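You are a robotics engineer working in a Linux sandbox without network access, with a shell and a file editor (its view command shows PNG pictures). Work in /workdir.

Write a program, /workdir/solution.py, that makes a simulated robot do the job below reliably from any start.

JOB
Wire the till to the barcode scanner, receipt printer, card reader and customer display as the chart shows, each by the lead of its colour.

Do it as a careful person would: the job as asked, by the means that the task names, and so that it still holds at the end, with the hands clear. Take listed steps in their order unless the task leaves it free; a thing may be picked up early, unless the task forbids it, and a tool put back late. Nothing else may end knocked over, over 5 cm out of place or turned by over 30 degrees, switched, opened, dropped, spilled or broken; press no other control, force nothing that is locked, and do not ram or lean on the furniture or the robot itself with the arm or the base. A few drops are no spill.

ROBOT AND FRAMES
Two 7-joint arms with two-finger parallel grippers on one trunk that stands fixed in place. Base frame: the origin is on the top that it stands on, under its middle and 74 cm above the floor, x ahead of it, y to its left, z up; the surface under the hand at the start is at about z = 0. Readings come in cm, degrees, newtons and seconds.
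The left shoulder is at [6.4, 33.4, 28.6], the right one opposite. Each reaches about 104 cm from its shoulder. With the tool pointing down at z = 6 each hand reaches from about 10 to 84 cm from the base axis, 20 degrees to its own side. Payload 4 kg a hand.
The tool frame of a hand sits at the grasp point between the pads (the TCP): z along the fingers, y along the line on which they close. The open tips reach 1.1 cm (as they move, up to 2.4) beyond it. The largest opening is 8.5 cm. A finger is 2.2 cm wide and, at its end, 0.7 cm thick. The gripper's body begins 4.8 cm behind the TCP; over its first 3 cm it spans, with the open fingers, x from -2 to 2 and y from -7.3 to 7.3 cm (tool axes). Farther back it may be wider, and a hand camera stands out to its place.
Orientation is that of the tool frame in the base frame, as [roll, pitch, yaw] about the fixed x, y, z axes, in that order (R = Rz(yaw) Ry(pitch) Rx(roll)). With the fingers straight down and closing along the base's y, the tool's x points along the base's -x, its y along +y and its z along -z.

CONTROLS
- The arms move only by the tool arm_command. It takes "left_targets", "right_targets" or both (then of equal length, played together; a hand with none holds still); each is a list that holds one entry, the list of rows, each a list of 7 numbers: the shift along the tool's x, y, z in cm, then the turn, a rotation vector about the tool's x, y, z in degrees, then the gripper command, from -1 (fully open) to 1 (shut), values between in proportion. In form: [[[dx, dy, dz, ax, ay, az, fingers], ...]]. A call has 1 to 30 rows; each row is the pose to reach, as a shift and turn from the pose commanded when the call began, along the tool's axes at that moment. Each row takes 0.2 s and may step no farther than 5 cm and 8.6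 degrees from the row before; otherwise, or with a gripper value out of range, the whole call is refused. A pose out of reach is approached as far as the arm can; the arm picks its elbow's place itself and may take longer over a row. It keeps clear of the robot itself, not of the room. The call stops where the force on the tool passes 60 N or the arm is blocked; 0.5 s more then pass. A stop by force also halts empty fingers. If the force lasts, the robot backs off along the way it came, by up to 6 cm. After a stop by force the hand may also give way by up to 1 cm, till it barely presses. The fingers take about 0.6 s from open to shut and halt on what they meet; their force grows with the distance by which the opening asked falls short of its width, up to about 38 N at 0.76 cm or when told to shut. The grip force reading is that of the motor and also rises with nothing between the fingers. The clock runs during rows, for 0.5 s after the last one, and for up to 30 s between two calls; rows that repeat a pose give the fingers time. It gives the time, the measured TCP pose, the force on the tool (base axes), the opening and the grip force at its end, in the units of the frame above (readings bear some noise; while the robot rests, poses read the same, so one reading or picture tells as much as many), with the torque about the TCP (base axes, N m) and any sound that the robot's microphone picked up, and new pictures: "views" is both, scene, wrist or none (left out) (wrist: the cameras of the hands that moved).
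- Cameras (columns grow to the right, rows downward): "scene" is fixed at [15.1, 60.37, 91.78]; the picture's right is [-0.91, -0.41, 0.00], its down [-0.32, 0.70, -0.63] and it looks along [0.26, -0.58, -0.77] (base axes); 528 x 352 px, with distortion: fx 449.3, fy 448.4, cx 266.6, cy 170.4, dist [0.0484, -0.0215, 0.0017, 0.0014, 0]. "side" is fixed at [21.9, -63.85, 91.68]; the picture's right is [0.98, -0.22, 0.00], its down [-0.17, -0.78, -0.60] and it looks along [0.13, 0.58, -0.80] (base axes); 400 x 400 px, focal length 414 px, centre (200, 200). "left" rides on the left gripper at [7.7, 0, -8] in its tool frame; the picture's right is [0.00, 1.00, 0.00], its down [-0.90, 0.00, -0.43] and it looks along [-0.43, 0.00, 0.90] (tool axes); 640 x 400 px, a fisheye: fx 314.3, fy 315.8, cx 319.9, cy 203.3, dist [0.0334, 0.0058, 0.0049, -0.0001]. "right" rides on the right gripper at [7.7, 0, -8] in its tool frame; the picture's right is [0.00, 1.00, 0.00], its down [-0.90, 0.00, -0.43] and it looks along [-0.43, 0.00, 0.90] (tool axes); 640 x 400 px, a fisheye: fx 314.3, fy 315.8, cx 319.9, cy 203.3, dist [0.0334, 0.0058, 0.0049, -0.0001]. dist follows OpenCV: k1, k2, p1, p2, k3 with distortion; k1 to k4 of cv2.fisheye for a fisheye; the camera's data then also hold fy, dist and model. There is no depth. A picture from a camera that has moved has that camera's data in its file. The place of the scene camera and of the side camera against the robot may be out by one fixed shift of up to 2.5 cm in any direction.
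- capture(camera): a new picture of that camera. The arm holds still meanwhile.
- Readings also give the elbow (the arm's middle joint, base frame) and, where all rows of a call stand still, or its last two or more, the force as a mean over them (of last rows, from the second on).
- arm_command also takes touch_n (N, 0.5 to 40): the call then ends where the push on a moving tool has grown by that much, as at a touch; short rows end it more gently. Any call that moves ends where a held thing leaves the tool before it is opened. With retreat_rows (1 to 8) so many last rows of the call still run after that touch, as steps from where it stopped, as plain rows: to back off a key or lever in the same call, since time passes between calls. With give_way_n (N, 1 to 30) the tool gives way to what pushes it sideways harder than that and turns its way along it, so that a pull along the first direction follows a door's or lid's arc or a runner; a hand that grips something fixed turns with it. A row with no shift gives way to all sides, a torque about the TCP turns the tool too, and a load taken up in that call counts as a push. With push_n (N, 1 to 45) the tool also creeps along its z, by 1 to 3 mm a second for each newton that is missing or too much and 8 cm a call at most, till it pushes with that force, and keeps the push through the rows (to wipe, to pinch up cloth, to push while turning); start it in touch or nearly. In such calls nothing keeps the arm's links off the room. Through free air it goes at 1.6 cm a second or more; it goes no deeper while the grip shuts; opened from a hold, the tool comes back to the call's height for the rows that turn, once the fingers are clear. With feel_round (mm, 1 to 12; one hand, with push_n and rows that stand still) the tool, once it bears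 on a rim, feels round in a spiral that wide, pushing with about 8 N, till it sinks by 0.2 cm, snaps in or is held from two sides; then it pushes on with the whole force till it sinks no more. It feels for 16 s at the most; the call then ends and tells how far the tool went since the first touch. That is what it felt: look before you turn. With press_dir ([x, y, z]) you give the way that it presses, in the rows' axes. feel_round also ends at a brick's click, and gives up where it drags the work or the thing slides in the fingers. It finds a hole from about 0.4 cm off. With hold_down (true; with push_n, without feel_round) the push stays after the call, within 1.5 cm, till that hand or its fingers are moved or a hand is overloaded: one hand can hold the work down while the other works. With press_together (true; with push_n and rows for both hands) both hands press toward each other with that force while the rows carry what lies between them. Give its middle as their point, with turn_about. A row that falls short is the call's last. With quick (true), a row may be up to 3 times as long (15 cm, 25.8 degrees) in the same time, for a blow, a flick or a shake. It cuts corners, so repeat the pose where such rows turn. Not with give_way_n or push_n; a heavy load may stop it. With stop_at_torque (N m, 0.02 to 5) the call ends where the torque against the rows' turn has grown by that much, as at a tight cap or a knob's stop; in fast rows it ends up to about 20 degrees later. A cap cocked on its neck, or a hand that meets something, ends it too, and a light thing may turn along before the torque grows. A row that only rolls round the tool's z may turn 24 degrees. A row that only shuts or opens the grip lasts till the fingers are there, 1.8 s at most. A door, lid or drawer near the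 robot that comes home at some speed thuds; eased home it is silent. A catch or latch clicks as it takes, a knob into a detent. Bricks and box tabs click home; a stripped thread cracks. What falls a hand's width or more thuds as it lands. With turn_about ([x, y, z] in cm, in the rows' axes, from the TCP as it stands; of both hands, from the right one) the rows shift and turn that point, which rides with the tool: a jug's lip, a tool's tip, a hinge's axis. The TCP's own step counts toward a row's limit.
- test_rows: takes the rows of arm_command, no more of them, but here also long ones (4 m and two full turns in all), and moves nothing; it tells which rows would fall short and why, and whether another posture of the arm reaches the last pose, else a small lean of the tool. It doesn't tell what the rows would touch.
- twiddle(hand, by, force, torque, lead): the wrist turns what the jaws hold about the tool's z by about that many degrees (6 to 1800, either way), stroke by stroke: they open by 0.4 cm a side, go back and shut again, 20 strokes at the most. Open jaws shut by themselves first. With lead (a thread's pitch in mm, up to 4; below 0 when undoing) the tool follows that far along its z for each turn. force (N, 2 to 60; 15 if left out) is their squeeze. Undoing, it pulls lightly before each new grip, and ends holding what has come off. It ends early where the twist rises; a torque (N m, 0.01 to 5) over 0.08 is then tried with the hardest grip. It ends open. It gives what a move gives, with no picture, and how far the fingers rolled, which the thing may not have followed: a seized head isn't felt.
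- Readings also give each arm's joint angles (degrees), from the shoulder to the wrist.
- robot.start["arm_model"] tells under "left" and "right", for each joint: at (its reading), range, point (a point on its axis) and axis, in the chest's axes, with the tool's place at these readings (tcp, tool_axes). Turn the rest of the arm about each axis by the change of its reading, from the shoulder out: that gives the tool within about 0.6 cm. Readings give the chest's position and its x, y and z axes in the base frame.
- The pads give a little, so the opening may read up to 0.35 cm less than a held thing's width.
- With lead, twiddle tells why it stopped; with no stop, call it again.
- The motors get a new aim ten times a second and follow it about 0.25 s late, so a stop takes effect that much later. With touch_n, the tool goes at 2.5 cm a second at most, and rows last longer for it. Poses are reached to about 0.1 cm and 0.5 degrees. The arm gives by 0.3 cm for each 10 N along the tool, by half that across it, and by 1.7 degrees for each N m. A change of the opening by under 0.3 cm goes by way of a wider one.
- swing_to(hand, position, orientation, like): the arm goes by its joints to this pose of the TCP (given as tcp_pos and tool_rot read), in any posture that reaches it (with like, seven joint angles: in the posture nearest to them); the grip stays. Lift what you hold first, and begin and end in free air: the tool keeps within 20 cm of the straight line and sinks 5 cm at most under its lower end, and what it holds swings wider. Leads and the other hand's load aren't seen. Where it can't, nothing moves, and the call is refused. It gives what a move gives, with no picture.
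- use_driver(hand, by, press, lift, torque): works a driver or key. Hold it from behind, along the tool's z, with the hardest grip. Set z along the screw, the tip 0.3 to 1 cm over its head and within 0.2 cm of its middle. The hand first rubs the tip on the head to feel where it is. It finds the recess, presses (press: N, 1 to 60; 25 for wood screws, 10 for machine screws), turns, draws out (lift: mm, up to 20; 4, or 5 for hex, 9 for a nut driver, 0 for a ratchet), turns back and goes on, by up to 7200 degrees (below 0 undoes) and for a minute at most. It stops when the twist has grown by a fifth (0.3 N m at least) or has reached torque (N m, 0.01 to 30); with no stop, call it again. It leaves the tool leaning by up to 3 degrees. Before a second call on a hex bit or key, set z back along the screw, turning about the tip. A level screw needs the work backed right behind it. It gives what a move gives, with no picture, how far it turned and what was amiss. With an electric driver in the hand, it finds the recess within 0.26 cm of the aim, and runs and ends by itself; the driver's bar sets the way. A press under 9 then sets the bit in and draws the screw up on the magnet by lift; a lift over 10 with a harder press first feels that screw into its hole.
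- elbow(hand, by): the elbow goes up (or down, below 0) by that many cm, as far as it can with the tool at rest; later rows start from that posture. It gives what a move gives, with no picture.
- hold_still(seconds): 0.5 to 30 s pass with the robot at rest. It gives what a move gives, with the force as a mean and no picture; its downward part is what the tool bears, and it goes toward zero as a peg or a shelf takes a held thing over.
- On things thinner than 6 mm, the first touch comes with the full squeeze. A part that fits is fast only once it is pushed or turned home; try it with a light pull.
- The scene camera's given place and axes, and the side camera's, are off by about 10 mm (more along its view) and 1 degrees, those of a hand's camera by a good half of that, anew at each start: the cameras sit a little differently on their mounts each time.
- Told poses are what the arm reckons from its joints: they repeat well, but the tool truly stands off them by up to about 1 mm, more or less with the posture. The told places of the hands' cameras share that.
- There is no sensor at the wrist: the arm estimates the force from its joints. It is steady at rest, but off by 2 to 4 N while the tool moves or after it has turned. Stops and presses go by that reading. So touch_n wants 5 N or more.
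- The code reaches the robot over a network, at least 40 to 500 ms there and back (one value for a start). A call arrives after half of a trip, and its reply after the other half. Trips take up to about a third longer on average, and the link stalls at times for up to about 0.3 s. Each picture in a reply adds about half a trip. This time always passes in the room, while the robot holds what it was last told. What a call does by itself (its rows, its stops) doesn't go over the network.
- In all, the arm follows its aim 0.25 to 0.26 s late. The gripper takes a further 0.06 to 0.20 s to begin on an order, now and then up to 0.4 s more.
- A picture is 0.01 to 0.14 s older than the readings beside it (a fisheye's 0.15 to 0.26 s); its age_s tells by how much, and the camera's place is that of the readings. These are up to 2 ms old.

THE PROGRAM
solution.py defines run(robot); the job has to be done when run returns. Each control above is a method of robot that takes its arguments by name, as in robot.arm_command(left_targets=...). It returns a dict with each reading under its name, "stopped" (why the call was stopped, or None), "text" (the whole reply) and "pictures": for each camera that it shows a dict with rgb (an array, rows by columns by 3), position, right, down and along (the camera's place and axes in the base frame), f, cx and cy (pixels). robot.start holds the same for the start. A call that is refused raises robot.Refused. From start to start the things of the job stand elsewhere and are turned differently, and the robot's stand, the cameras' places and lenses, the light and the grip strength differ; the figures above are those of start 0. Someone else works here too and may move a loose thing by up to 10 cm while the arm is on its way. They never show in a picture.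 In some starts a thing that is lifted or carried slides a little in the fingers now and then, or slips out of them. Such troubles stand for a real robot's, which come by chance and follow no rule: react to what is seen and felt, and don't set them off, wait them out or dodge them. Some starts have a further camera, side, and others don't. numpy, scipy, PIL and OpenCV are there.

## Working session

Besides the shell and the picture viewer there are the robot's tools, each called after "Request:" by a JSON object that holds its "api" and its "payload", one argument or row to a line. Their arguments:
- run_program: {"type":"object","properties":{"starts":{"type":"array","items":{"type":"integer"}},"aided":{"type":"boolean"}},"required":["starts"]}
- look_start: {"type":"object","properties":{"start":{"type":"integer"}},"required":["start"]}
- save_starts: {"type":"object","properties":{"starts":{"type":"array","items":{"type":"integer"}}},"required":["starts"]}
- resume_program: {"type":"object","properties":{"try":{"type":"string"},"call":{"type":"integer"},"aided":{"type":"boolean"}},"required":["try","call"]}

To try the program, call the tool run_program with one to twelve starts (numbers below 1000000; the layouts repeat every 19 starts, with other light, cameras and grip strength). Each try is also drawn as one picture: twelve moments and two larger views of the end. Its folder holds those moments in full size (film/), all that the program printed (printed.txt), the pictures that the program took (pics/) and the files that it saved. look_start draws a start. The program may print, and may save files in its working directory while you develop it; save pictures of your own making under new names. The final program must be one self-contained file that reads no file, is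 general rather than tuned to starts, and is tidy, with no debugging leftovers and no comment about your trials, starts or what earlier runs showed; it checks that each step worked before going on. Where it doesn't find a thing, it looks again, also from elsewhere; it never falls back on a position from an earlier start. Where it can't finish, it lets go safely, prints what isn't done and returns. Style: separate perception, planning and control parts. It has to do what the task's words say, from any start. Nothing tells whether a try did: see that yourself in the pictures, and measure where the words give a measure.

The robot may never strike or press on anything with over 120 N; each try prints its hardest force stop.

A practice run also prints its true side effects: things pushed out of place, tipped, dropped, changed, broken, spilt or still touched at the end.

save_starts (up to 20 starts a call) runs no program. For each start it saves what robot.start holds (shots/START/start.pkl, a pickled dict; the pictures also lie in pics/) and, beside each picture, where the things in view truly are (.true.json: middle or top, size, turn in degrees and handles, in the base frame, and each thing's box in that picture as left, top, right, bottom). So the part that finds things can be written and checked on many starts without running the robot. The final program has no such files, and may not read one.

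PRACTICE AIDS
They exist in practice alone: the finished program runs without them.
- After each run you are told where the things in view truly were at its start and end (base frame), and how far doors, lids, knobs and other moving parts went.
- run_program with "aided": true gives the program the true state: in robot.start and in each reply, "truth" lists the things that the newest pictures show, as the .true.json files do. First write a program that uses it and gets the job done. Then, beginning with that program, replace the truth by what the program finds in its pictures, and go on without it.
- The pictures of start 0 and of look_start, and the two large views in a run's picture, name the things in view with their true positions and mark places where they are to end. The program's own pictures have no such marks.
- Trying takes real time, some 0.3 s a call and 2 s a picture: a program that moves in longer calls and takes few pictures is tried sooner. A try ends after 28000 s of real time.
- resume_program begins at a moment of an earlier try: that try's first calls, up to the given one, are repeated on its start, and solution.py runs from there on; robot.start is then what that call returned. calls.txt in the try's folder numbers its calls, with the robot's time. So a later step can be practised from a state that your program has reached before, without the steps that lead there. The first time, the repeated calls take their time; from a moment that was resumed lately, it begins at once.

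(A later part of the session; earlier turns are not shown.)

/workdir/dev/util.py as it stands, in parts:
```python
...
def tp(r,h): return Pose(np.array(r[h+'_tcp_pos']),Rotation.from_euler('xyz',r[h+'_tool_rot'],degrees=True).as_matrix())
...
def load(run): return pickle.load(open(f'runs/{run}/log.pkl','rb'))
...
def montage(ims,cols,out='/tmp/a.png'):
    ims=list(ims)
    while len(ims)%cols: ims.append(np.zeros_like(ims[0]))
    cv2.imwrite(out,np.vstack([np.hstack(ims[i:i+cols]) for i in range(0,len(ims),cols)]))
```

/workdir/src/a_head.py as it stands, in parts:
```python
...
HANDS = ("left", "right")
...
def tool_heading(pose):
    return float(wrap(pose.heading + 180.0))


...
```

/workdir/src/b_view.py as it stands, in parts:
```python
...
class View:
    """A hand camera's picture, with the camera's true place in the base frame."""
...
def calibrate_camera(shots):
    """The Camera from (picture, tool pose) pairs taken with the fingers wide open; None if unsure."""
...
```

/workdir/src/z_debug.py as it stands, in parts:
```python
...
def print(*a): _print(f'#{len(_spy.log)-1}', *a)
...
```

Request:
{"api": "run_program", "payload": {
  "starts": [0],
  "aided": true
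}}

```text
start 0: the program ran to its end; ended at 585 s after 238 calls; force stops 0; side effects: none; picture: runs/007_start0/film.png
truly, at the start (base frame, cm): red lead middle [18.8, -37.7, 0.3]; red plug middle [24.9, -22.0, 0.6], turned -13.0 degrees; red plug middle [20.3, -20.9, 0.6], turned -13.0 degrees; yellow lead middle [37.0, -30.5, 0.3]; yellow plug middle [36.2, -13.3, 0.6], turned 31.0 degrees; yellow plug middle [32.1, -15.8, 0.6], turned 31.0 degrees; blue lead middle [21.3, 19.3, 0.3]; blue plug middle [27.4, 3.4, 0.7], turned -167.0 degrees; blue plug middle [22.7, 2.4, 0.7], turned -167.0 degrees; green lead middle [32.0, 12.2, 0.3]; green plug middle [37.2, -3.9, 0.6], turned -170.0 degrees; green plug middle [32.5, -4.7, 0.6], turned -170.0 degrees; customer display middle [47.0, -43.8, 7.3], turned -89.0 degrees; card reader middle [47.0, -31.4, 4.0], turned -93.0 degrees; till roll middle [71.0, -60.0, 3.3], turned -65.0 degrees; receipt printer middle [49.5, 12.5, 4.7], turned -90.0 degrees
truly, at the end (base frame, cm): red lead middle [29.2, 3.5, 1.5]; red plug middle [41.6, -12.9, 2.8], turned -90.0 degrees; red plug middle [41.3, 26.4, 2.8], turned -85.0 degrees; yellow lead middle [29.8, -1.8, 1.3]; yellow plug middle [41.6, -1.3, 2.8], turned -90.0 degrees; yellow plug middle [41.7, 12.5, 2.8], turned -90.0 degrees; blue lead middle [25.9, -8.5, 1.0]; blue plug middle [27.4, 3.2, 0.7], turned -163.0 degrees; blue plug middle [41.6, -31.0, 2.8], turned -94.0 degrees; green lead middle [35.0, -1.7, 0.6]; green plug middle [41.6, -18.7, 2.8], turned -91.0 degrees; green plug middle [32.7, -5.8, 0.6], turned -150.0 degrees; card reader middle [49.3, -31.5, 4.0], turned -94.0 degrees; customer display middle [47.0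, -43.8, 7.3], turned -89.0 degrees; till middle [49.5, -10.0, 9.7], turned -90.0 degrees; till roll middle [71.0, -60.0, 3.3], turned -65.0 degrees
23   line up [ 0.01 -0.02 -0.    0.    0.   -0.  ]
      #127 arm_command snap None
#127   push [ 0.08  0.   -0.03  0.11  1.4  -0.48] [-20.0, 0.4, 6.0] snap
#139 ('red', 'till') [ 24.9 -21.9   0.6] 76 left 1.3
#150   lie [ 0.04  0.01 -0.1   0.8  -4.82 -0.1 ] 0.98 0.98 crowd 0.0 3.3 [-0.35 -0.   -0.55]
#160   sight [ 42.88 -12.79   2.8 ] 0.1 (array([ 42.92, -12.82,   2.75]), -1.3, np.float64(0.07))
#163   line up [ 0.01 -0.04 -0.    0.    0.   -0.  ]
      #167 arm_command snap None
#167   push [-0.07 -0.03  0.03  0.21  1.1  -0.58] [-20.2, 4.6, 5.0] snap
#176 ('red', 'device') [ 20.  -20.5   0.6] 65 left 6.0
#181   lie [ 0.03  0.01 -0.08  0.54 -4.3  -0.1 ] 0.98 0.98 crowd 0.0 3.3 [-0.35 -0.   -0.55]
#193   sight [40.13 26.24  2.8 ] 5.4 (array([40.13, 26.22,  2.77]), 5.4, np.float64(0.07))
#196   line up [-0.02 -0.02 -0.    0.    0.    0.  ]
      #200 arm_command snap None
#200   push [ 2.48  0.04  0.02  0.3   0.6  -0.33] [-15.0, -0.3, 3.2] snap
#210 ('blue', 'till') [27.1  3.7  0.7] -76 right 1.6
#214   SETBACK blocked 1.056
#214 ('blue', 'device') [22.4  2.6  0.7] -78 right 8.3
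#218   lie [ 0.04 -0.01 -0.1  -0.45 -1.13 -0.1 ] 0.98 0.98 crowd 0.07 2.35 [-1.3 -0.  -0.7]
#228   sight [ 40.46 -30.94   2.8 ] -3.1 (array([ 40.5 , -31.02,   2.78]), -3.5, np.float64(0.07))
#231   line up [ 0.07  0.02 -0.    0.    0.   -0.  ]
      #235 arm_command snap None
#235   push [ 2.08  0.03 -0.   -0.3   0.8   0.16] [-13.7, 0.8, 3.2] snap
Traceback (most recent call last):
  File "solution.py", line 1434, in run
    _run(_spy)
    ~~~~^^^^^^
  File "solution.py", line 1401, in run
    job.work()
    ~~~~~~~~^^
  File "solution.py", line 1382, in work
    bench.note_plugs(self.look_from(socket_view_pose(bench.ports[port]).nudged([8, 0, 0, 0, -15, 0])))
    ~~~~~~~~~~~~~~~~^^^^^^^^^^^^^^^^^^^^^^^^^^^^^^^^^^^^^^^^^^^^^^^^^^^^^^^^^^^^^^^^^^^^^^^^^^^^^^^^^^
  File "solution.py", line 838, in note_plugs
    found = sorted(find_plugs(view, colour), key=lambda plug: -plug.score)
                   ~~~~~~~~~~^^^^^^^^^^^^^^
  File "solution.py", line 723, in find_plugs
    fits = (fit_plug([view], guess, ON_DESK) for guess in plug_guesses(view, colour))
                                                          ~~~~~~~~~~~~^^^^^^^^^^^^^^
  File "solution.py", line 695, in plug_guesses
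    image = np.minimum(view.colour[colour], 1.0) * view.free
                       ^^^^^^^^^^^
AttributeError: 'NoneType' object has no attribute 'colour'

wall 1082 cpu 32 sim 584.8 calls 238 pics 47
```

```bash
cd /workdir; cat >> dev/util.py <<'E'
import glob,os
def slim(run):
    d=glob.glob(f'runs/{int(run):03d}_*')[0]
    L=pickle.load(open(d+'/slim.pkl','rb')); files=sorted(glob.glob(d+'/pics/*.png'))
    files=[f for f in files if not os.path.basename(f).startswith('000_')]
    for i,r in enumerate(L):
        for h,p in r['pictures'].items():
            f=f'{d}/pics/000_{h}.png' if i==0 else files.pop(0)
            assert h in os.path.basename(f),(f,h,i)
            p['file']=f
    return L
def rgbify(L):
    for r in L:
        for p in r['pictures'].values():
            if os.path.exists(p['file']): p['rgb']=cv2.imread(p['file'])[...,::-1].copy()
    return L
def allviews(run):
    L=rgbify(slim(run)); V={}
    for h in HANDS:
        R=[(i,r) for i,r in enumerate(L) if h in r['pictures'] and 'rgb' in r['pictures'][h]]
        if len(R)<2: continue
        cam=calibrate_camera([(r['pictures'][h],tp(r,h)) for i,r in R if r[h+'_width']>8.4][:3])
        for i,r in R:
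            v=View(r['pictures'][h],cam,r[h+'_width']); v.reply=r; v.hand=h; V[i]=v
    return L,dict(sorted(V.items()))
E
cat > dev/times.py <<'E'
from util import *
L=slim(sys.argv[1]); A=[];y=[]
for i,(a,b) in enumerate(zip(L,L[1:]),1):
    n,kw=b['call']; dt=b['time']-a['time']; dw=b['wall']-a['wall']
    h=kw.get('hand') or ('left' if 'left_targets' in kw else 'right')
    A.append([1,dt,len(b['pictures'])]); y.append(dw)
    if len(sys.argv)>2 and i<int(sys.argv[2]): print(i,n[:5],h,f'{dt:.1f} {dw:.1f}',b[h+'_tcp_pos'],round(tool_heading(tp(b,h))),np.round(b[h+'_joint angles']).astype(int),'pic' if b['pictures'] else '',{k:v for k,v in kw.items() if k in('touch_n','push_n')} or '')
A=np.array(A); print(np.linalg.lstsq(A,y,rcond=None)[0], 'swing',sum(a[1] for a,r in zip(A,L[1:]) if r['call'][0]=='swing_to'),'touch',sum(a[1] for a,r in zip(A,L[1:]) if 'touch_n' in r['call'][1]),'all',A[:,1].sum())
E
python dev/times.py 7 100; head -50 runs/007_start0/printed.txt
```

```text
1 arm_c left 1.2 1.3 [37.03, 6.67, 34.0] 0 [ 40  13   0  85   0  82 140]  
2 swing left 5.8 5.6 [31.99, 18.01, 34.02] 45 [131  10 115 103  -9  81 121]  
3 swing left 1.9 2.9 [28.01, 26.67, 33.32] 60 [134  19 142 112 -12  83 130]  
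4 swing left 1.5 1.4 [24.01, 35.38, 32.65] 75 [119  25 154 118 -11  84 143]  
5 swing left 1.8 1.4 [19.99, 43.99, 31.99] 90 [ 97  23 158 119  -8  82 154]  
6 swing right 2.3 4.0 [45.23, -32.32, 27.48] 8 [  54   22   74  101  -24   71 -146]  
7 swing right 2.7 3.8 [37.1, -20.12, 26.27] 16 [  97   25  101  114  -28   69 -150]  
8 swing right 1.8 3.2 [28.97, -7.96, 25.0] 25 [ 121   36  108  117  -38   71 -155]  
9 arm_c right 0.9 3.4 [29.02, -7.99, 25.01] 25 [ 121   36  108  117  -38   71 -155] pic 
10 swing right 1.8 2.3 [28.98, -24.0, 25.02] -5 [ 112   37  130  128  -32   72 -154]  
11 arm_c right 1.0 2.9 [28.98, -24.0, 25.01] -5 [ 112   37  130  128  -32   72 -154] pic 
12 swing right 17.0 18.5 [24.48, -34.01, 28.46] -48 [128  26 156 127 -11  73 164]  
13 swing right 2.2 2.6 [20.0, -44.08, 31.96] -90 [ 97  23 158 119  -8  82 154]  
14 swing left 2.7 2.4 [24.47, 25.95, 28.48] 32 [142  27 149 126 -14  73 160]  
15 swing left 16.6 13.3 [28.96, 8.06, 24.96] -25 [ 120   36  108  117  -38   71 -154]  
16 arm_c left 0.9 4.1 [28.96, 8.07, 24.96] -25 [ 120   36  108  117  -38   71 -154] pic 
17 swing left 1.8 1.8 [28.98, 24.06, 25.01] 5 [ 112   37  130  128  -32   72 -153]  
18 arm_c left 1.0 2.6 [28.99, 24.03, 25.02] 5 [ 112   37  130  128  -32   72 -153] pic 
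19 swing left 9.2 14.1 [35.93, 12.57, 18.02] 0 [ 106   39   96  126  -47   52 -165]  
20 arm_c left 1.0 3.2 [35.91, 12.57, 18.03] 0 [ 106   39   96  126  -47   52 -165] pic 
21 swing left 19.0 18.0 [27.95, 28.27, 24.95] 46 [126  26 138 130 -18  63 156]  
22 swing left 2.1 2.3 [20.01, 44.01, 32.02] 90 [ 97  23 158 119  -8  82 154]  
23 arm_c right 1.0 0.6 [20.01, -43.98, 34.03] -90 [ 97  24 159 116  -8  86 154]  
24 swing right 2.8 1.9 [32.0, -17.99, 34.0] -45 [124  13 113 103 -12  82 126]  
25 swing right 4.0 3.0 [35.04, -13.59, 25.95] -63 [ 67  10  40 107  -7  66  92]  
26 swing right 2.5 1.9 [38.14, -9.13, 17.94] -80 [ 35  21  -2 106   1  53  63]  
27 arm_c right 1.0 3.8 [38.13, -9.12, 17.98] -80 [ 35  21  -2 106   1  53  63] pic 
28 arm_c right 6.2 4.7 [37.03, -3.31, 8.54] -80 [ 42  33  -2 107   2  39  54]  {'touch_n': 10.0}
29 arm_c right 0.9 3.2 [37.03, -3.31, 8.55] -80 [ 42  33  -2 107   2  39  54] pic 
30 arm_c right 1.9 1.8 [37.12, -3.33, 5.97] -80 [ 42  36  -2 108   2  35  54]  
31 arm_c right 2.4 1.6 [37.03, -3.4, 2.57] -80 [ 42  40  -2 110   3  30  54]  {'touch_n': 10.0}
32 arm_c right 1.2 1.3 [37.03, -3.4, 2.56] -80 [ 42  40  -2 110   3  30  54]  
33 arm_c right 0.9 3.4 [37.03, -3.4, 2.57] -80 [ 42  40  -2 110   3  30  54] pic 
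34 arm_c right 1.8 4.1 [37.05, -3.36, 6.02] -80 [ 42  36  -3 109   3  35  54]  
35 swing right 1.3 5.0 [37.05, -3.38, 12.07] -80 [ 36  30 -10 106   7  45  49]  
36 swing right 1.8 5.0 [36.67, -7.48, 14.06] -54 [ 34  24 -13 111  15  44  70]  
37 swing right 1.9 7.5 [36.35, -11.58, 16.01] -27 [ 27  18 -18 119  22  41  92]  
38 swing right 2.1 9.5 [35.93, -15.67, 17.97] 0 [ 13  10 -28 127  25  36 120]  
39 arm_c right 1.0 3.5 [35.94, -15.66, 17.97] 0 [ 13  10 -28 126  25  36 120] pic 
40 arm_c right 3.9 10.8 [37.13, -18.62, 11.78] 0 [  3  24 -29 121  18  39 136]  {'touch_n': 10.0}
41 arm_c right 3.9 12.3 [38.85, -18.57, 4.74] 0 [  8  35 -22 122  26  28 131]  {'touch_n': 10.0}
42 arm_c right 1.0 3.5 [38.85, -18.57, 4.74] 0 [  8  35 -22 122  26  28 131] pic 
43 arm_c right 1.7 4.5 [39.92, -18.68, 4.71] 0 [  7  35 -22 120  27  29 132]  
44 arm_c right 1.1 2.3 [39.93, -18.69, 4.84] 0 [  6  35 -22 120  26  29 132]  
45 arm_c right 1.8 5.0 [40.41, -18.71, 4.76] 0 [  6  36 -22 119  26  30 132]  
46 arm_c right 3.0 5.9 [41.13, -18.7, 4.78] 1 [  5  37 -23 117  26  33 134]  {'push_n': 20.0}
47 arm_c right 1.4 1.5 [41.14, -18.7, 4.78] 1 [  5  37 -23 117  26  33 134]  
48 arm_c right 1.5 1.2 [41.21, -18.69, 10.79] 0 [  1  30 -29 114  21  41 138]  
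49 arm_c right 1.4 2.1 [41.21, -18.62, 17.98] 1 [ -4  23 -34 109  15  54 143]  
50 arm_c right 2.0 1.8 [41.11, -18.63, 33.95] 0 [ -8  13 -38  89   8  81 150]  
51 swing right 7.4 5.9 [32.02, -18.01, 33.97] -45 [131   9 114 103  -8  81 120]  
52 swing right 1.9 3.3 [27.97, -26.69, 33.35] -60 [135  19 142 112 -12  83 130]  
53 swing right 1.5 1.3 [23.94, -35.38, 32.66] -75 [119  24 154 118 -10  85 143]  
54 swing right 1.7 1.4 [19.98, -44.05, 32.03] -90 [ 97  23 158 119  -8  82 154]  
55 swing left 2.9 2.1 [22.06, 28.32, 28.01] 68 [144  33 154 130 -11  73 127]  
56 swing left 2.7 2.0 [24.04, 12.58, 24.03] 46 [154  20 110 125  -5  56  93]  
57 swing left 3.1 4.5 [26.07, -3.07, 19.96] 24 [118  28  56 109   0  49  90]  
58 swing left 4.0 4.5 [24.04, 12.6, 23.95] 47 [155  20 110 125  -4  55  92]  
59 swing left 2.8 2.5 [22.03, 28.3, 28.01] 68 [144  33 154 130 -11  73 127]  
60 swing left 2.8 4.2 [20.01, 44.03, 31.99] 90 [ 97  23 158 119  -8  82 154]  
61 arm_c right 1.0 1.0 [20.01, -44.01, 33.98] -90 [ 97  23 159 116  -8  86 154]  
62 swing right 11.9 11.6 [31.97, -18.03, 34.0] -45 [-50  14 -96 100  15  81  87]  
63 swing right 2.7 3.1 [32.69, -13.98, 26.03] -62 [-10  11 -53 108  10  66  72]  
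64 swing right 2.4 2.0 [33.3, -9.99, 17.99] -80 [ 28  17 -16 113   6  51  54]  
65 arm_c right 0.9 3.2 [33.3, -9.99, 18.02] -80 [ 28  17 -16 113   6  51  54] pic 
66 swing right 3.0 3.8 [31.64, 0.95, 21.02] -40 [ 45  22 -12  98   5  60  82]  
67 swing right 2.2 2.6 [29.99, 12.02, 23.96] 0 [ 50  32 -20  77  11  73 110]  
68 arm_c right 0.9 3.8 [30.01, 12.0, 24.01] 0 [ 50  32 -20  78  11  73 109] pic 
69 swing right 4.7 6.8 [26.67, -6.68, 26.66] -30 [ -7  21 -77 106  22  70  73]  
70 swing right 3.2 3.7 [23.33, -25.35, 29.33] -60 [ -62   37 -129  121   28   86   44]  
71 swing right 3.3 3.4 [19.99, -43.99, 32.02] -90 [-118   42 -135  117   28   95   67]  
72 arm_c left 0.9 1.9 [20.04, 43.98, 34.03] 90 [ 97  24 159 116  -8  86 154]  
73 swing left 2.8 3.9 [32.0, 18.01, 34.0] 45 [127  12 114 103 -11  82 123]  
74 swing left 3.4 3.6 [32.49, 9.09, 28.67] 70 [ 86  10  53 103  -9  71  79]  
75 swing left 2.6 2.2 [33.04, 0.1, 23.29] 95 [66 20 22 97 -8 64 43]  
76 swing left 3.0 3.0 [33.49, -8.84, 17.94] 120 [51 33 -9 86  6 61 -2]  
77 arm_c left 1.0 3.6 [33.48, -8.82, 17.98] 120 [51 33 -9 86  6 61 -2] pic 
78 arm_c left 6.2 7.2 [36.33, -13.72, 8.46] 120 [52 46 -8 80  7 54 -2]  {'touch_n': 10.0}
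79 arm_c left 0.9 2.8 [36.33, -13.71, 8.48] 120 [52 46 -8 80  7 54 -2] pic 
80 arm_c left 2.4 3.2 [36.32, -13.74, 5.99] 121 [53 49 -8 80  7 52 -3]  
81 arm_c left 2.3 5.1 [36.38, -13.78, 2.57] 121 [53 52 -7 82  8 47 -3]  {'touch_n': 10.0}
82 arm_c left 1.2 3.9 [36.38, -13.79, 2.59] 121 [53 52 -7 82  8 47 -3]  
83 arm_c left 0.9 3.1 [36.38, -13.78, 2.59] 121 [53 52 -7 82  8 47 -3] pic 
84 arm_c left 1.9 5.1 [36.31, -13.76, 5.94] 121 [53 48 -8 81  7 51 -3]  
85 swing left 1.1 4.0 [36.33, -13.77, 11.98] 121 [52 44 -8 78  7 59 -3]  
86 swing left 1.9 6.9 [36.28, -10.65, 13.23] 97 [52 40 -8 82 10 60 19]  
87 swing left 1.8 6.2 [36.14, -7.58, 14.37] 73 [52 36 -9 88 14 58 40]  
88 swing left 1.8 6.6 [36.06, -4.42, 15.66] 49 [ 51  32 -10  95  19  54  60]  
89 swing left 1.8 8.1 [35.98, -1.41, 16.81] 25 [ 48  26 -12 102  23  50  82]  
90 swing left 1.9 7.9 [35.86, 1.79, 18.03] 0 [ 43  20 -16 110  26  44 105]  
91 arm_c left 1.0 4.1 [35.86, 1.76, 18.02] 0 [ 43  21 -16 110  26  44 105] pic 
92 arm_c left 3.9 10.7 [37.16, -1.22, 11.83] 0 [ 34  35 -21  98  16  49 118]  {'touch_n': 10.0}
93 arm_c left 3.8 11.6 [38.78, -1.52, 4.8] 0 [ 35  43 -18  99  19  41 118]  {'touch_n': 10.0}
94 arm_c left 1.0 3.1 [38.78, -1.53, 4.8] 0 [ 35  43 -18  99  18  41 118] pic 
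95 arm_c left 1.7 5.1 [39.72, -1.31, 4.78] 0 [ 34  44 -18  98  19  41 119]  
96 arm_c left 1.1 3.6 [39.92, -1.24, 4.88] 0 [ 34  44 -18  98  19  42 119]  
97 arm_c left 1.6 3.6 [40.33, -1.31, 4.83] 0 [ 33  44 -18  97  19  42 119]  
98 arm_c left 3.0 7.5 [41.15, -1.35, 4.88] 0 [ 32  45 -19  94  18  45 121]  {'push_n': 20.0}
99 arm_c left 2.0 2.2 [41.15, -1.35, 4.88] 0 [ 32  45 -19  94  18  45 121]  
[ 2.42520155  0.87653365 -0.12139896] swing 327.5 touch 97.00000000000004 all 584.8
#20 ('red', 'till') [ 42.88 -12.79   2.8 ] 0.1 0.08
#20 ('red', 'device') [40.13 26.24  2.8 ] 5.4 0.07
#20 ('yellow', 'till') [42.88 -1.24  2.79] 0.1 0.07
#20 ('yellow', 'device') [42.87 12.54  2.79] 0.4 0.06
#20 ('blue', 'till') [42.87 -7.01  2.8 ] 0.1 0.08
#20 ('blue', 'device') [ 40.46 -30.94   2.8 ] -3.1 0.09
#20 ('green', 'till') [ 42.9  -18.64   2.8 ] 0.1 0.1
#20 ('green', 'device') [ 40.41 -43.92   2.8 ] 0.9 0.09
#20 ('green', 'till') [37.1 -3.7  0.6] -80 right 2.0
#29   lie [ 0.01 -0.   -0.02 -0.    0.33 -0.01] 0.98 0.98 crowd 0.0 2.8 [-0.35 -0.   -0.6 ]
#39   sight [ 42.9  -18.64   2.8 ] 0.1 (array([ 42.87, -18.7 ,   2.81]), -0.3, np.float64(0.07))
#42   line up [ 0.01 -0.02 -0.    0.    0.    0.  ]
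      #46 arm_command snap None
#46   push [-0.11 -0.05  0.01 -0.51  1.3   0.53] [-20.0, 1.2, 4.9] snap
#57   SETBACK swing_to was refused: it found no way there; nothing moved
#57 ('green', 'device') [32.4 -4.5  0.6] -80 right 7.9
#65   SETBACK the green plug isn't where it was
#68 ('yellow', 'till') [ 36.3 -13.5   0.6] 120 left 1.6
#79   lie [ 0.    0.   -0.02 -0.94 -7.16 -0.39] 0.98 0.98 crowd 0.0 3.3 [-0.35 -0.   -0.55]
#91   sight [42.88 -1.24  2.79] 0.1 (array([42.85, -1.26,  2.83]), 0.1, np.float64(0.08))
#94   line up [ 0.   -0.04 -0.    0.    0.   -0.  ]
      #98 arm_command snap None
#98   push [-0.07 -0.05  0.04  0.5   1.4  -0.18] [-20.1, 4.2, 6.9] snap
#103 ('yellow', 'device') [25.1  0.5  0.6] 119 left 2.5
#109   lie [  0.1    0.01  -0.26  -1.83 -10.34  -0.65] 0.98 0.98 crowd 0.0 2.45 [-1.   -0.   -0.55]
#120   sight [42.87 12.54  2.79] 0.4 (array([42.83, 12.53,  2.8 ]), 0.2, np.float64(0.06))
#123   line up [ 0.01 -0.02 -0.    0.    0.   -0.  ]
      #127 arm_command snap None
#127   push [ 0.08  0.   -0.03  0.11  1.4  -0.48] [-20.0, 0.4, 6.0] snap
#139 ('red', 'till') [ 24.9 -21.9   0.6] 76 left 1.3
#150   lie [ 0.04  0.01 -0.1   0.8  -4.82 -0.1 ] 0.98 0.98 crowd 0.0 3.3 [-0.35 -0.   -0.55]
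#160   sight [ 42.88 -12.79   2.8 ] 0.1 (array([ 42.92, -12.82,   2.75]), -1.3, np.float64(0.07))
#163   line up [ 0.01 -0.04 -0.    0.    0.   -0.  ]
      #167 arm_command snap None
#167   push [-0.07 -0.03  0.03  0.21  1.1  -0.58] [-20.2, 4.6, 5.0] snap
#176 ('red', 'device') [ 20.  -20.5   0.6] 65 left 6.0
#181   lie [ 0.03  0.01 -0.08  0.54 -4.3  -0.1 ] 0.98 0.98 crowd 0.0 3.3 [-0.35 -0.   -0.55]
#193   sight [40.13 26.24  2.8 ] 5.4 (array([40.13, 26.22,  2.77]), 5.4, np.float64(0.07))
#196   line up [-0.02 -0.02 -0.    0.    0.    0.  ]
      #200 arm_command snap None
#200   push [ 2.48  0.04  0.02  0.3   0.6  -0.33] [-15.0, -0.3, 3.2] snap
#210 ('blue', 'till') [27.1  3.7  0.7] -76 right 1.6
#214   SETBACK blocked 1.056
#214 ('blue', 'device') [22.4  2.6  0.7] -78 right 8.3
#218   lie [ 0.04 -0.01 -0.1  -0.45 -1.13 -0.1 ] 0.98 0.98 crowd 0.07 2.35 [-1.3 -0.  -0.7]
#228   sight [ 40.46 -30.94   2.8 ] -3.1 (array([ 40.5 , -31.02,   2.78]), -3.5, np.float64(0.07))
#231   line up [ 0.07  0.02 -0.    0.    0.   -0.  ]
      #235 arm_command snap None
#235   push [ 2.08  0.03 -0.   -0.3   0.8   0.16] [-13.7, 0.8, 3.2] snap
Traceback (most recent call last):
```

View /workdir/runs/007_start0/film.png

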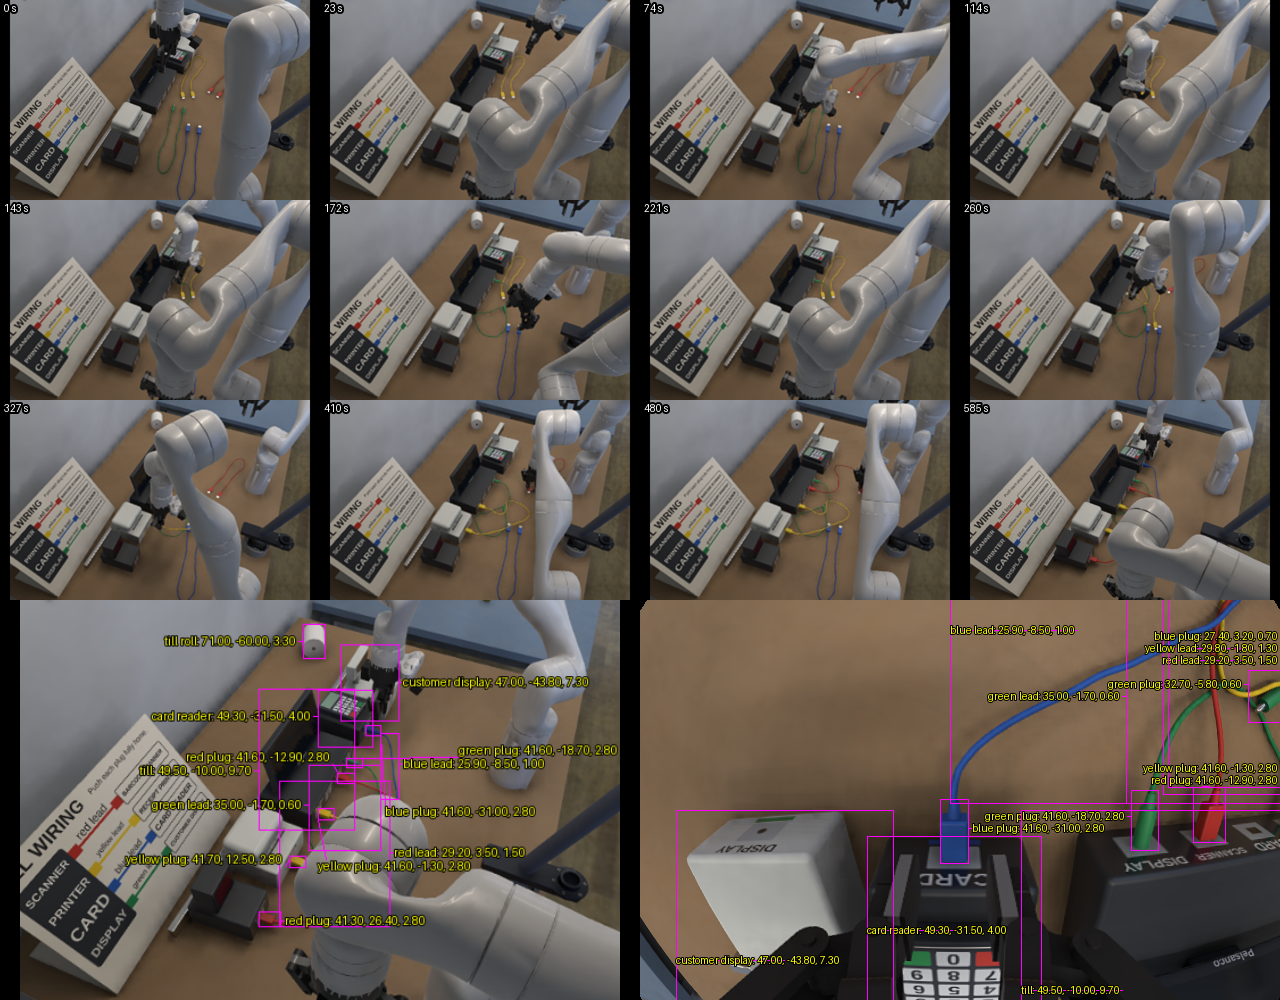

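```bash
cd /workdir; cat > dev/pics.py <<'E'
from util import *
# pics.py run cols scale calls...
L=slim(sys.argv[1]); cols=int(sys.argv[2]); sc=float(sys.argv[3]); ims=[]
ids=[int(a) for a in sys.argv[4:] if '-' not in a]+[i for a in sys.argv[4:] if '-' in a for i in range(int(a.split('-')[0]),min(len(L),int(a.split('-')[1])+1))]
for i in sorted(ids):
    for h,p in L[i]['pictures'].items():
        if not os.path.exists(p['file']): continue
        im=cv2.imread(p['file'])
        if h in HANDS: im=im[::-1,::-1]
        im=cv2.resize((255*(im/255)**.8).astype(np.uint8),(int(640*sc),int(400*sc)),interpolation=cv2.INTER_CUBIC if sc>1 else cv2.INTER_AREA)
        cv2.putText(im,f'#{i} {h}',(5,18),0,0.6,(0,255,255),2); ims.append(im)
montage(ims,cols)
E
python dev/pics.py 7 2 1.3 65 68 109 213 214 218 231
```

```text
(no output)
```

View /tmp/a.png

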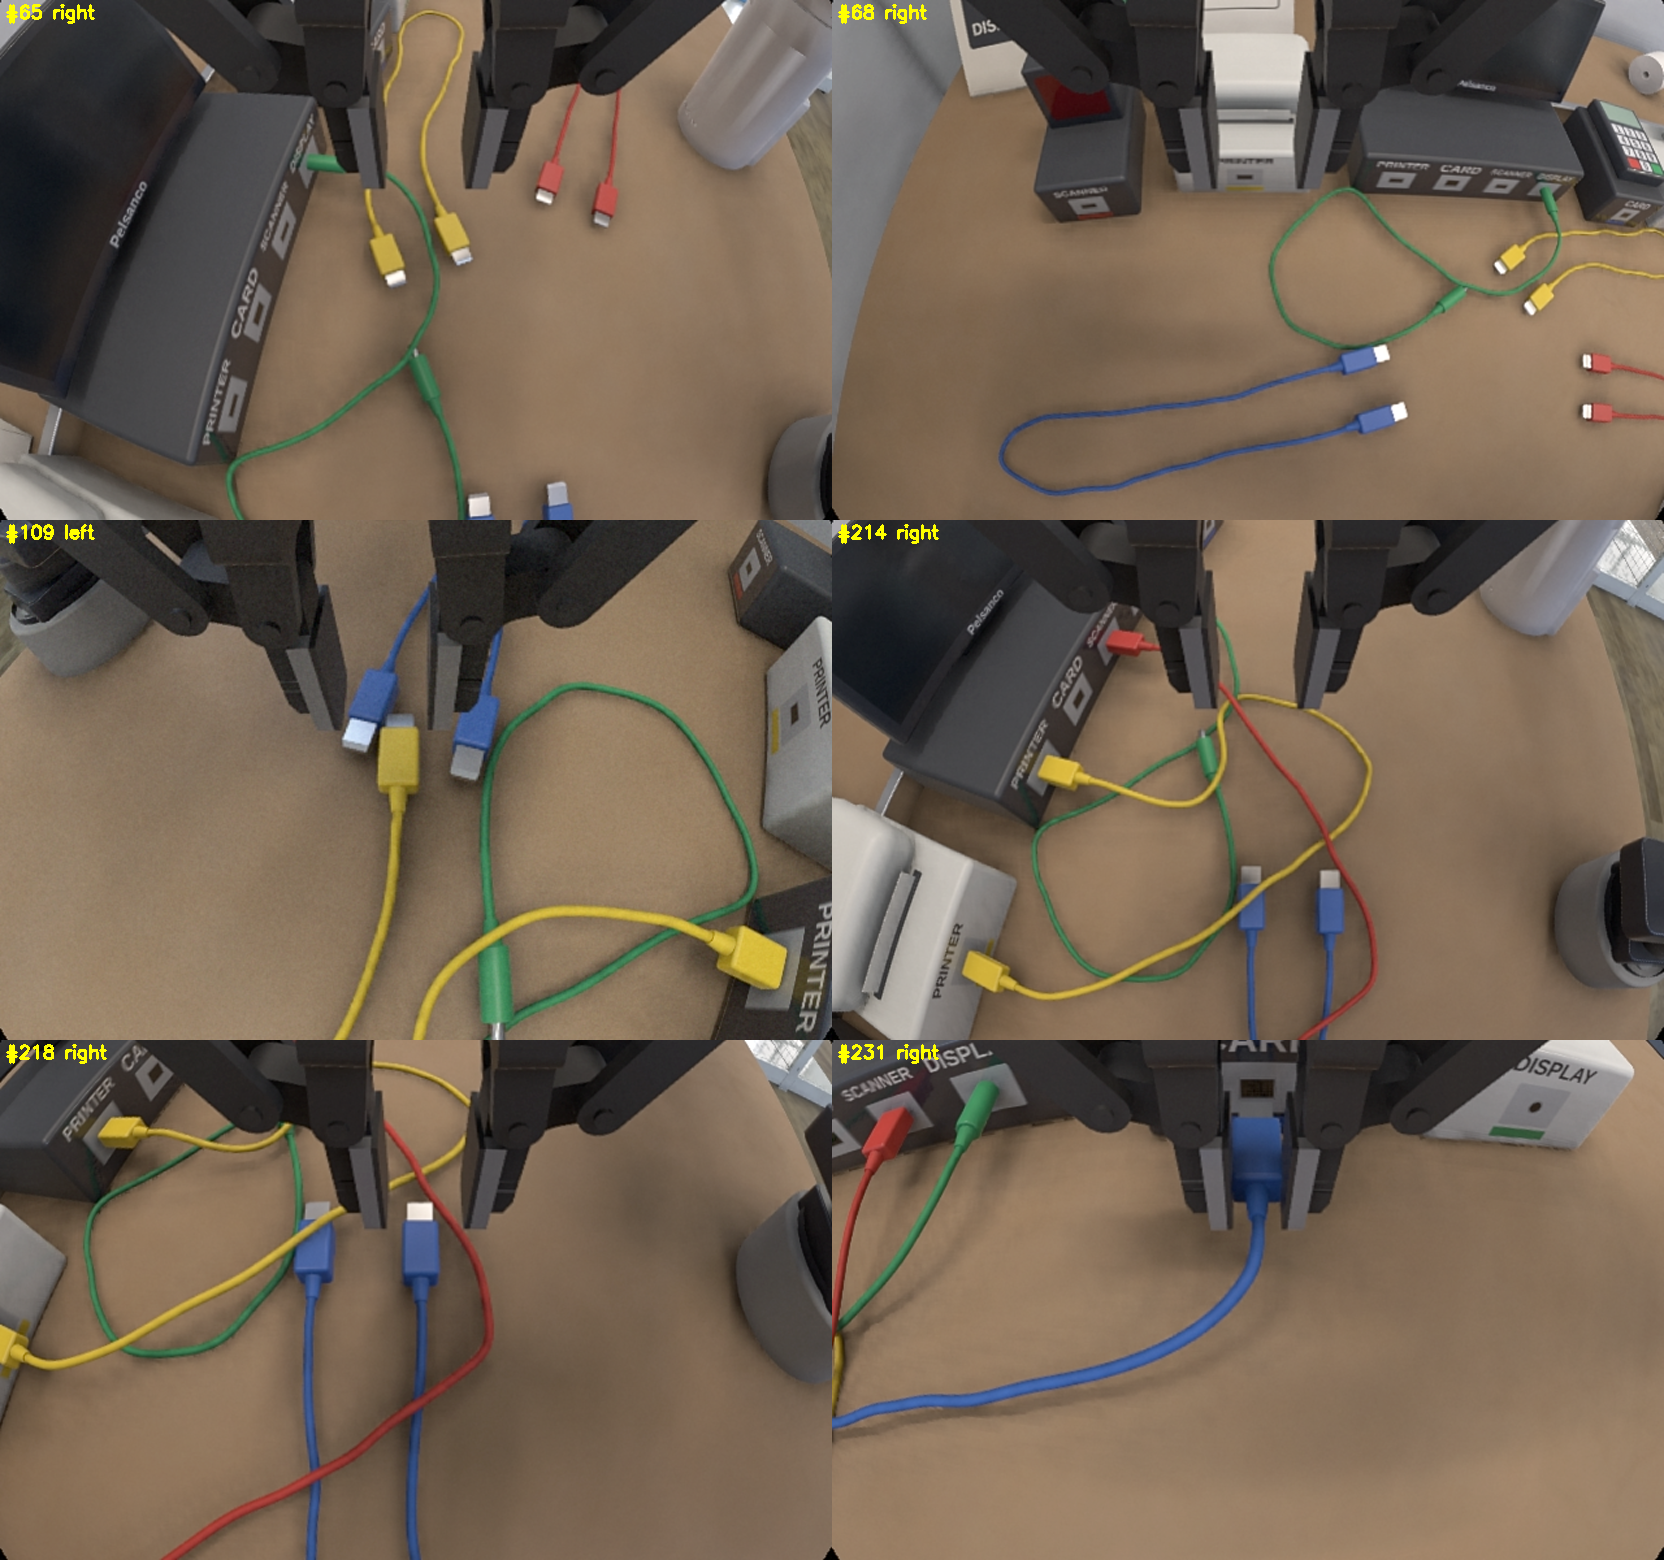

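```bash
cd /workdir; python - <<'E'
import cv2,numpy as np,glob
ims=[]
for s in (2,6,14):
    for c in ('scene','side'):
        f=glob.glob(f'shots/{s}/pics/*{c}.png')
        if f: ims.append(cv2.resize(cv2.imread(f[0]),(750,500)))
while len(ims)%2: ims.append(ims[0]*0)
cv2.imwrite('/tmp/b.png',np.vstack([np.hstack(ims[i:i+2]) for i in range(0,len(ims),2)]))
E
```

```text
(no output)
```

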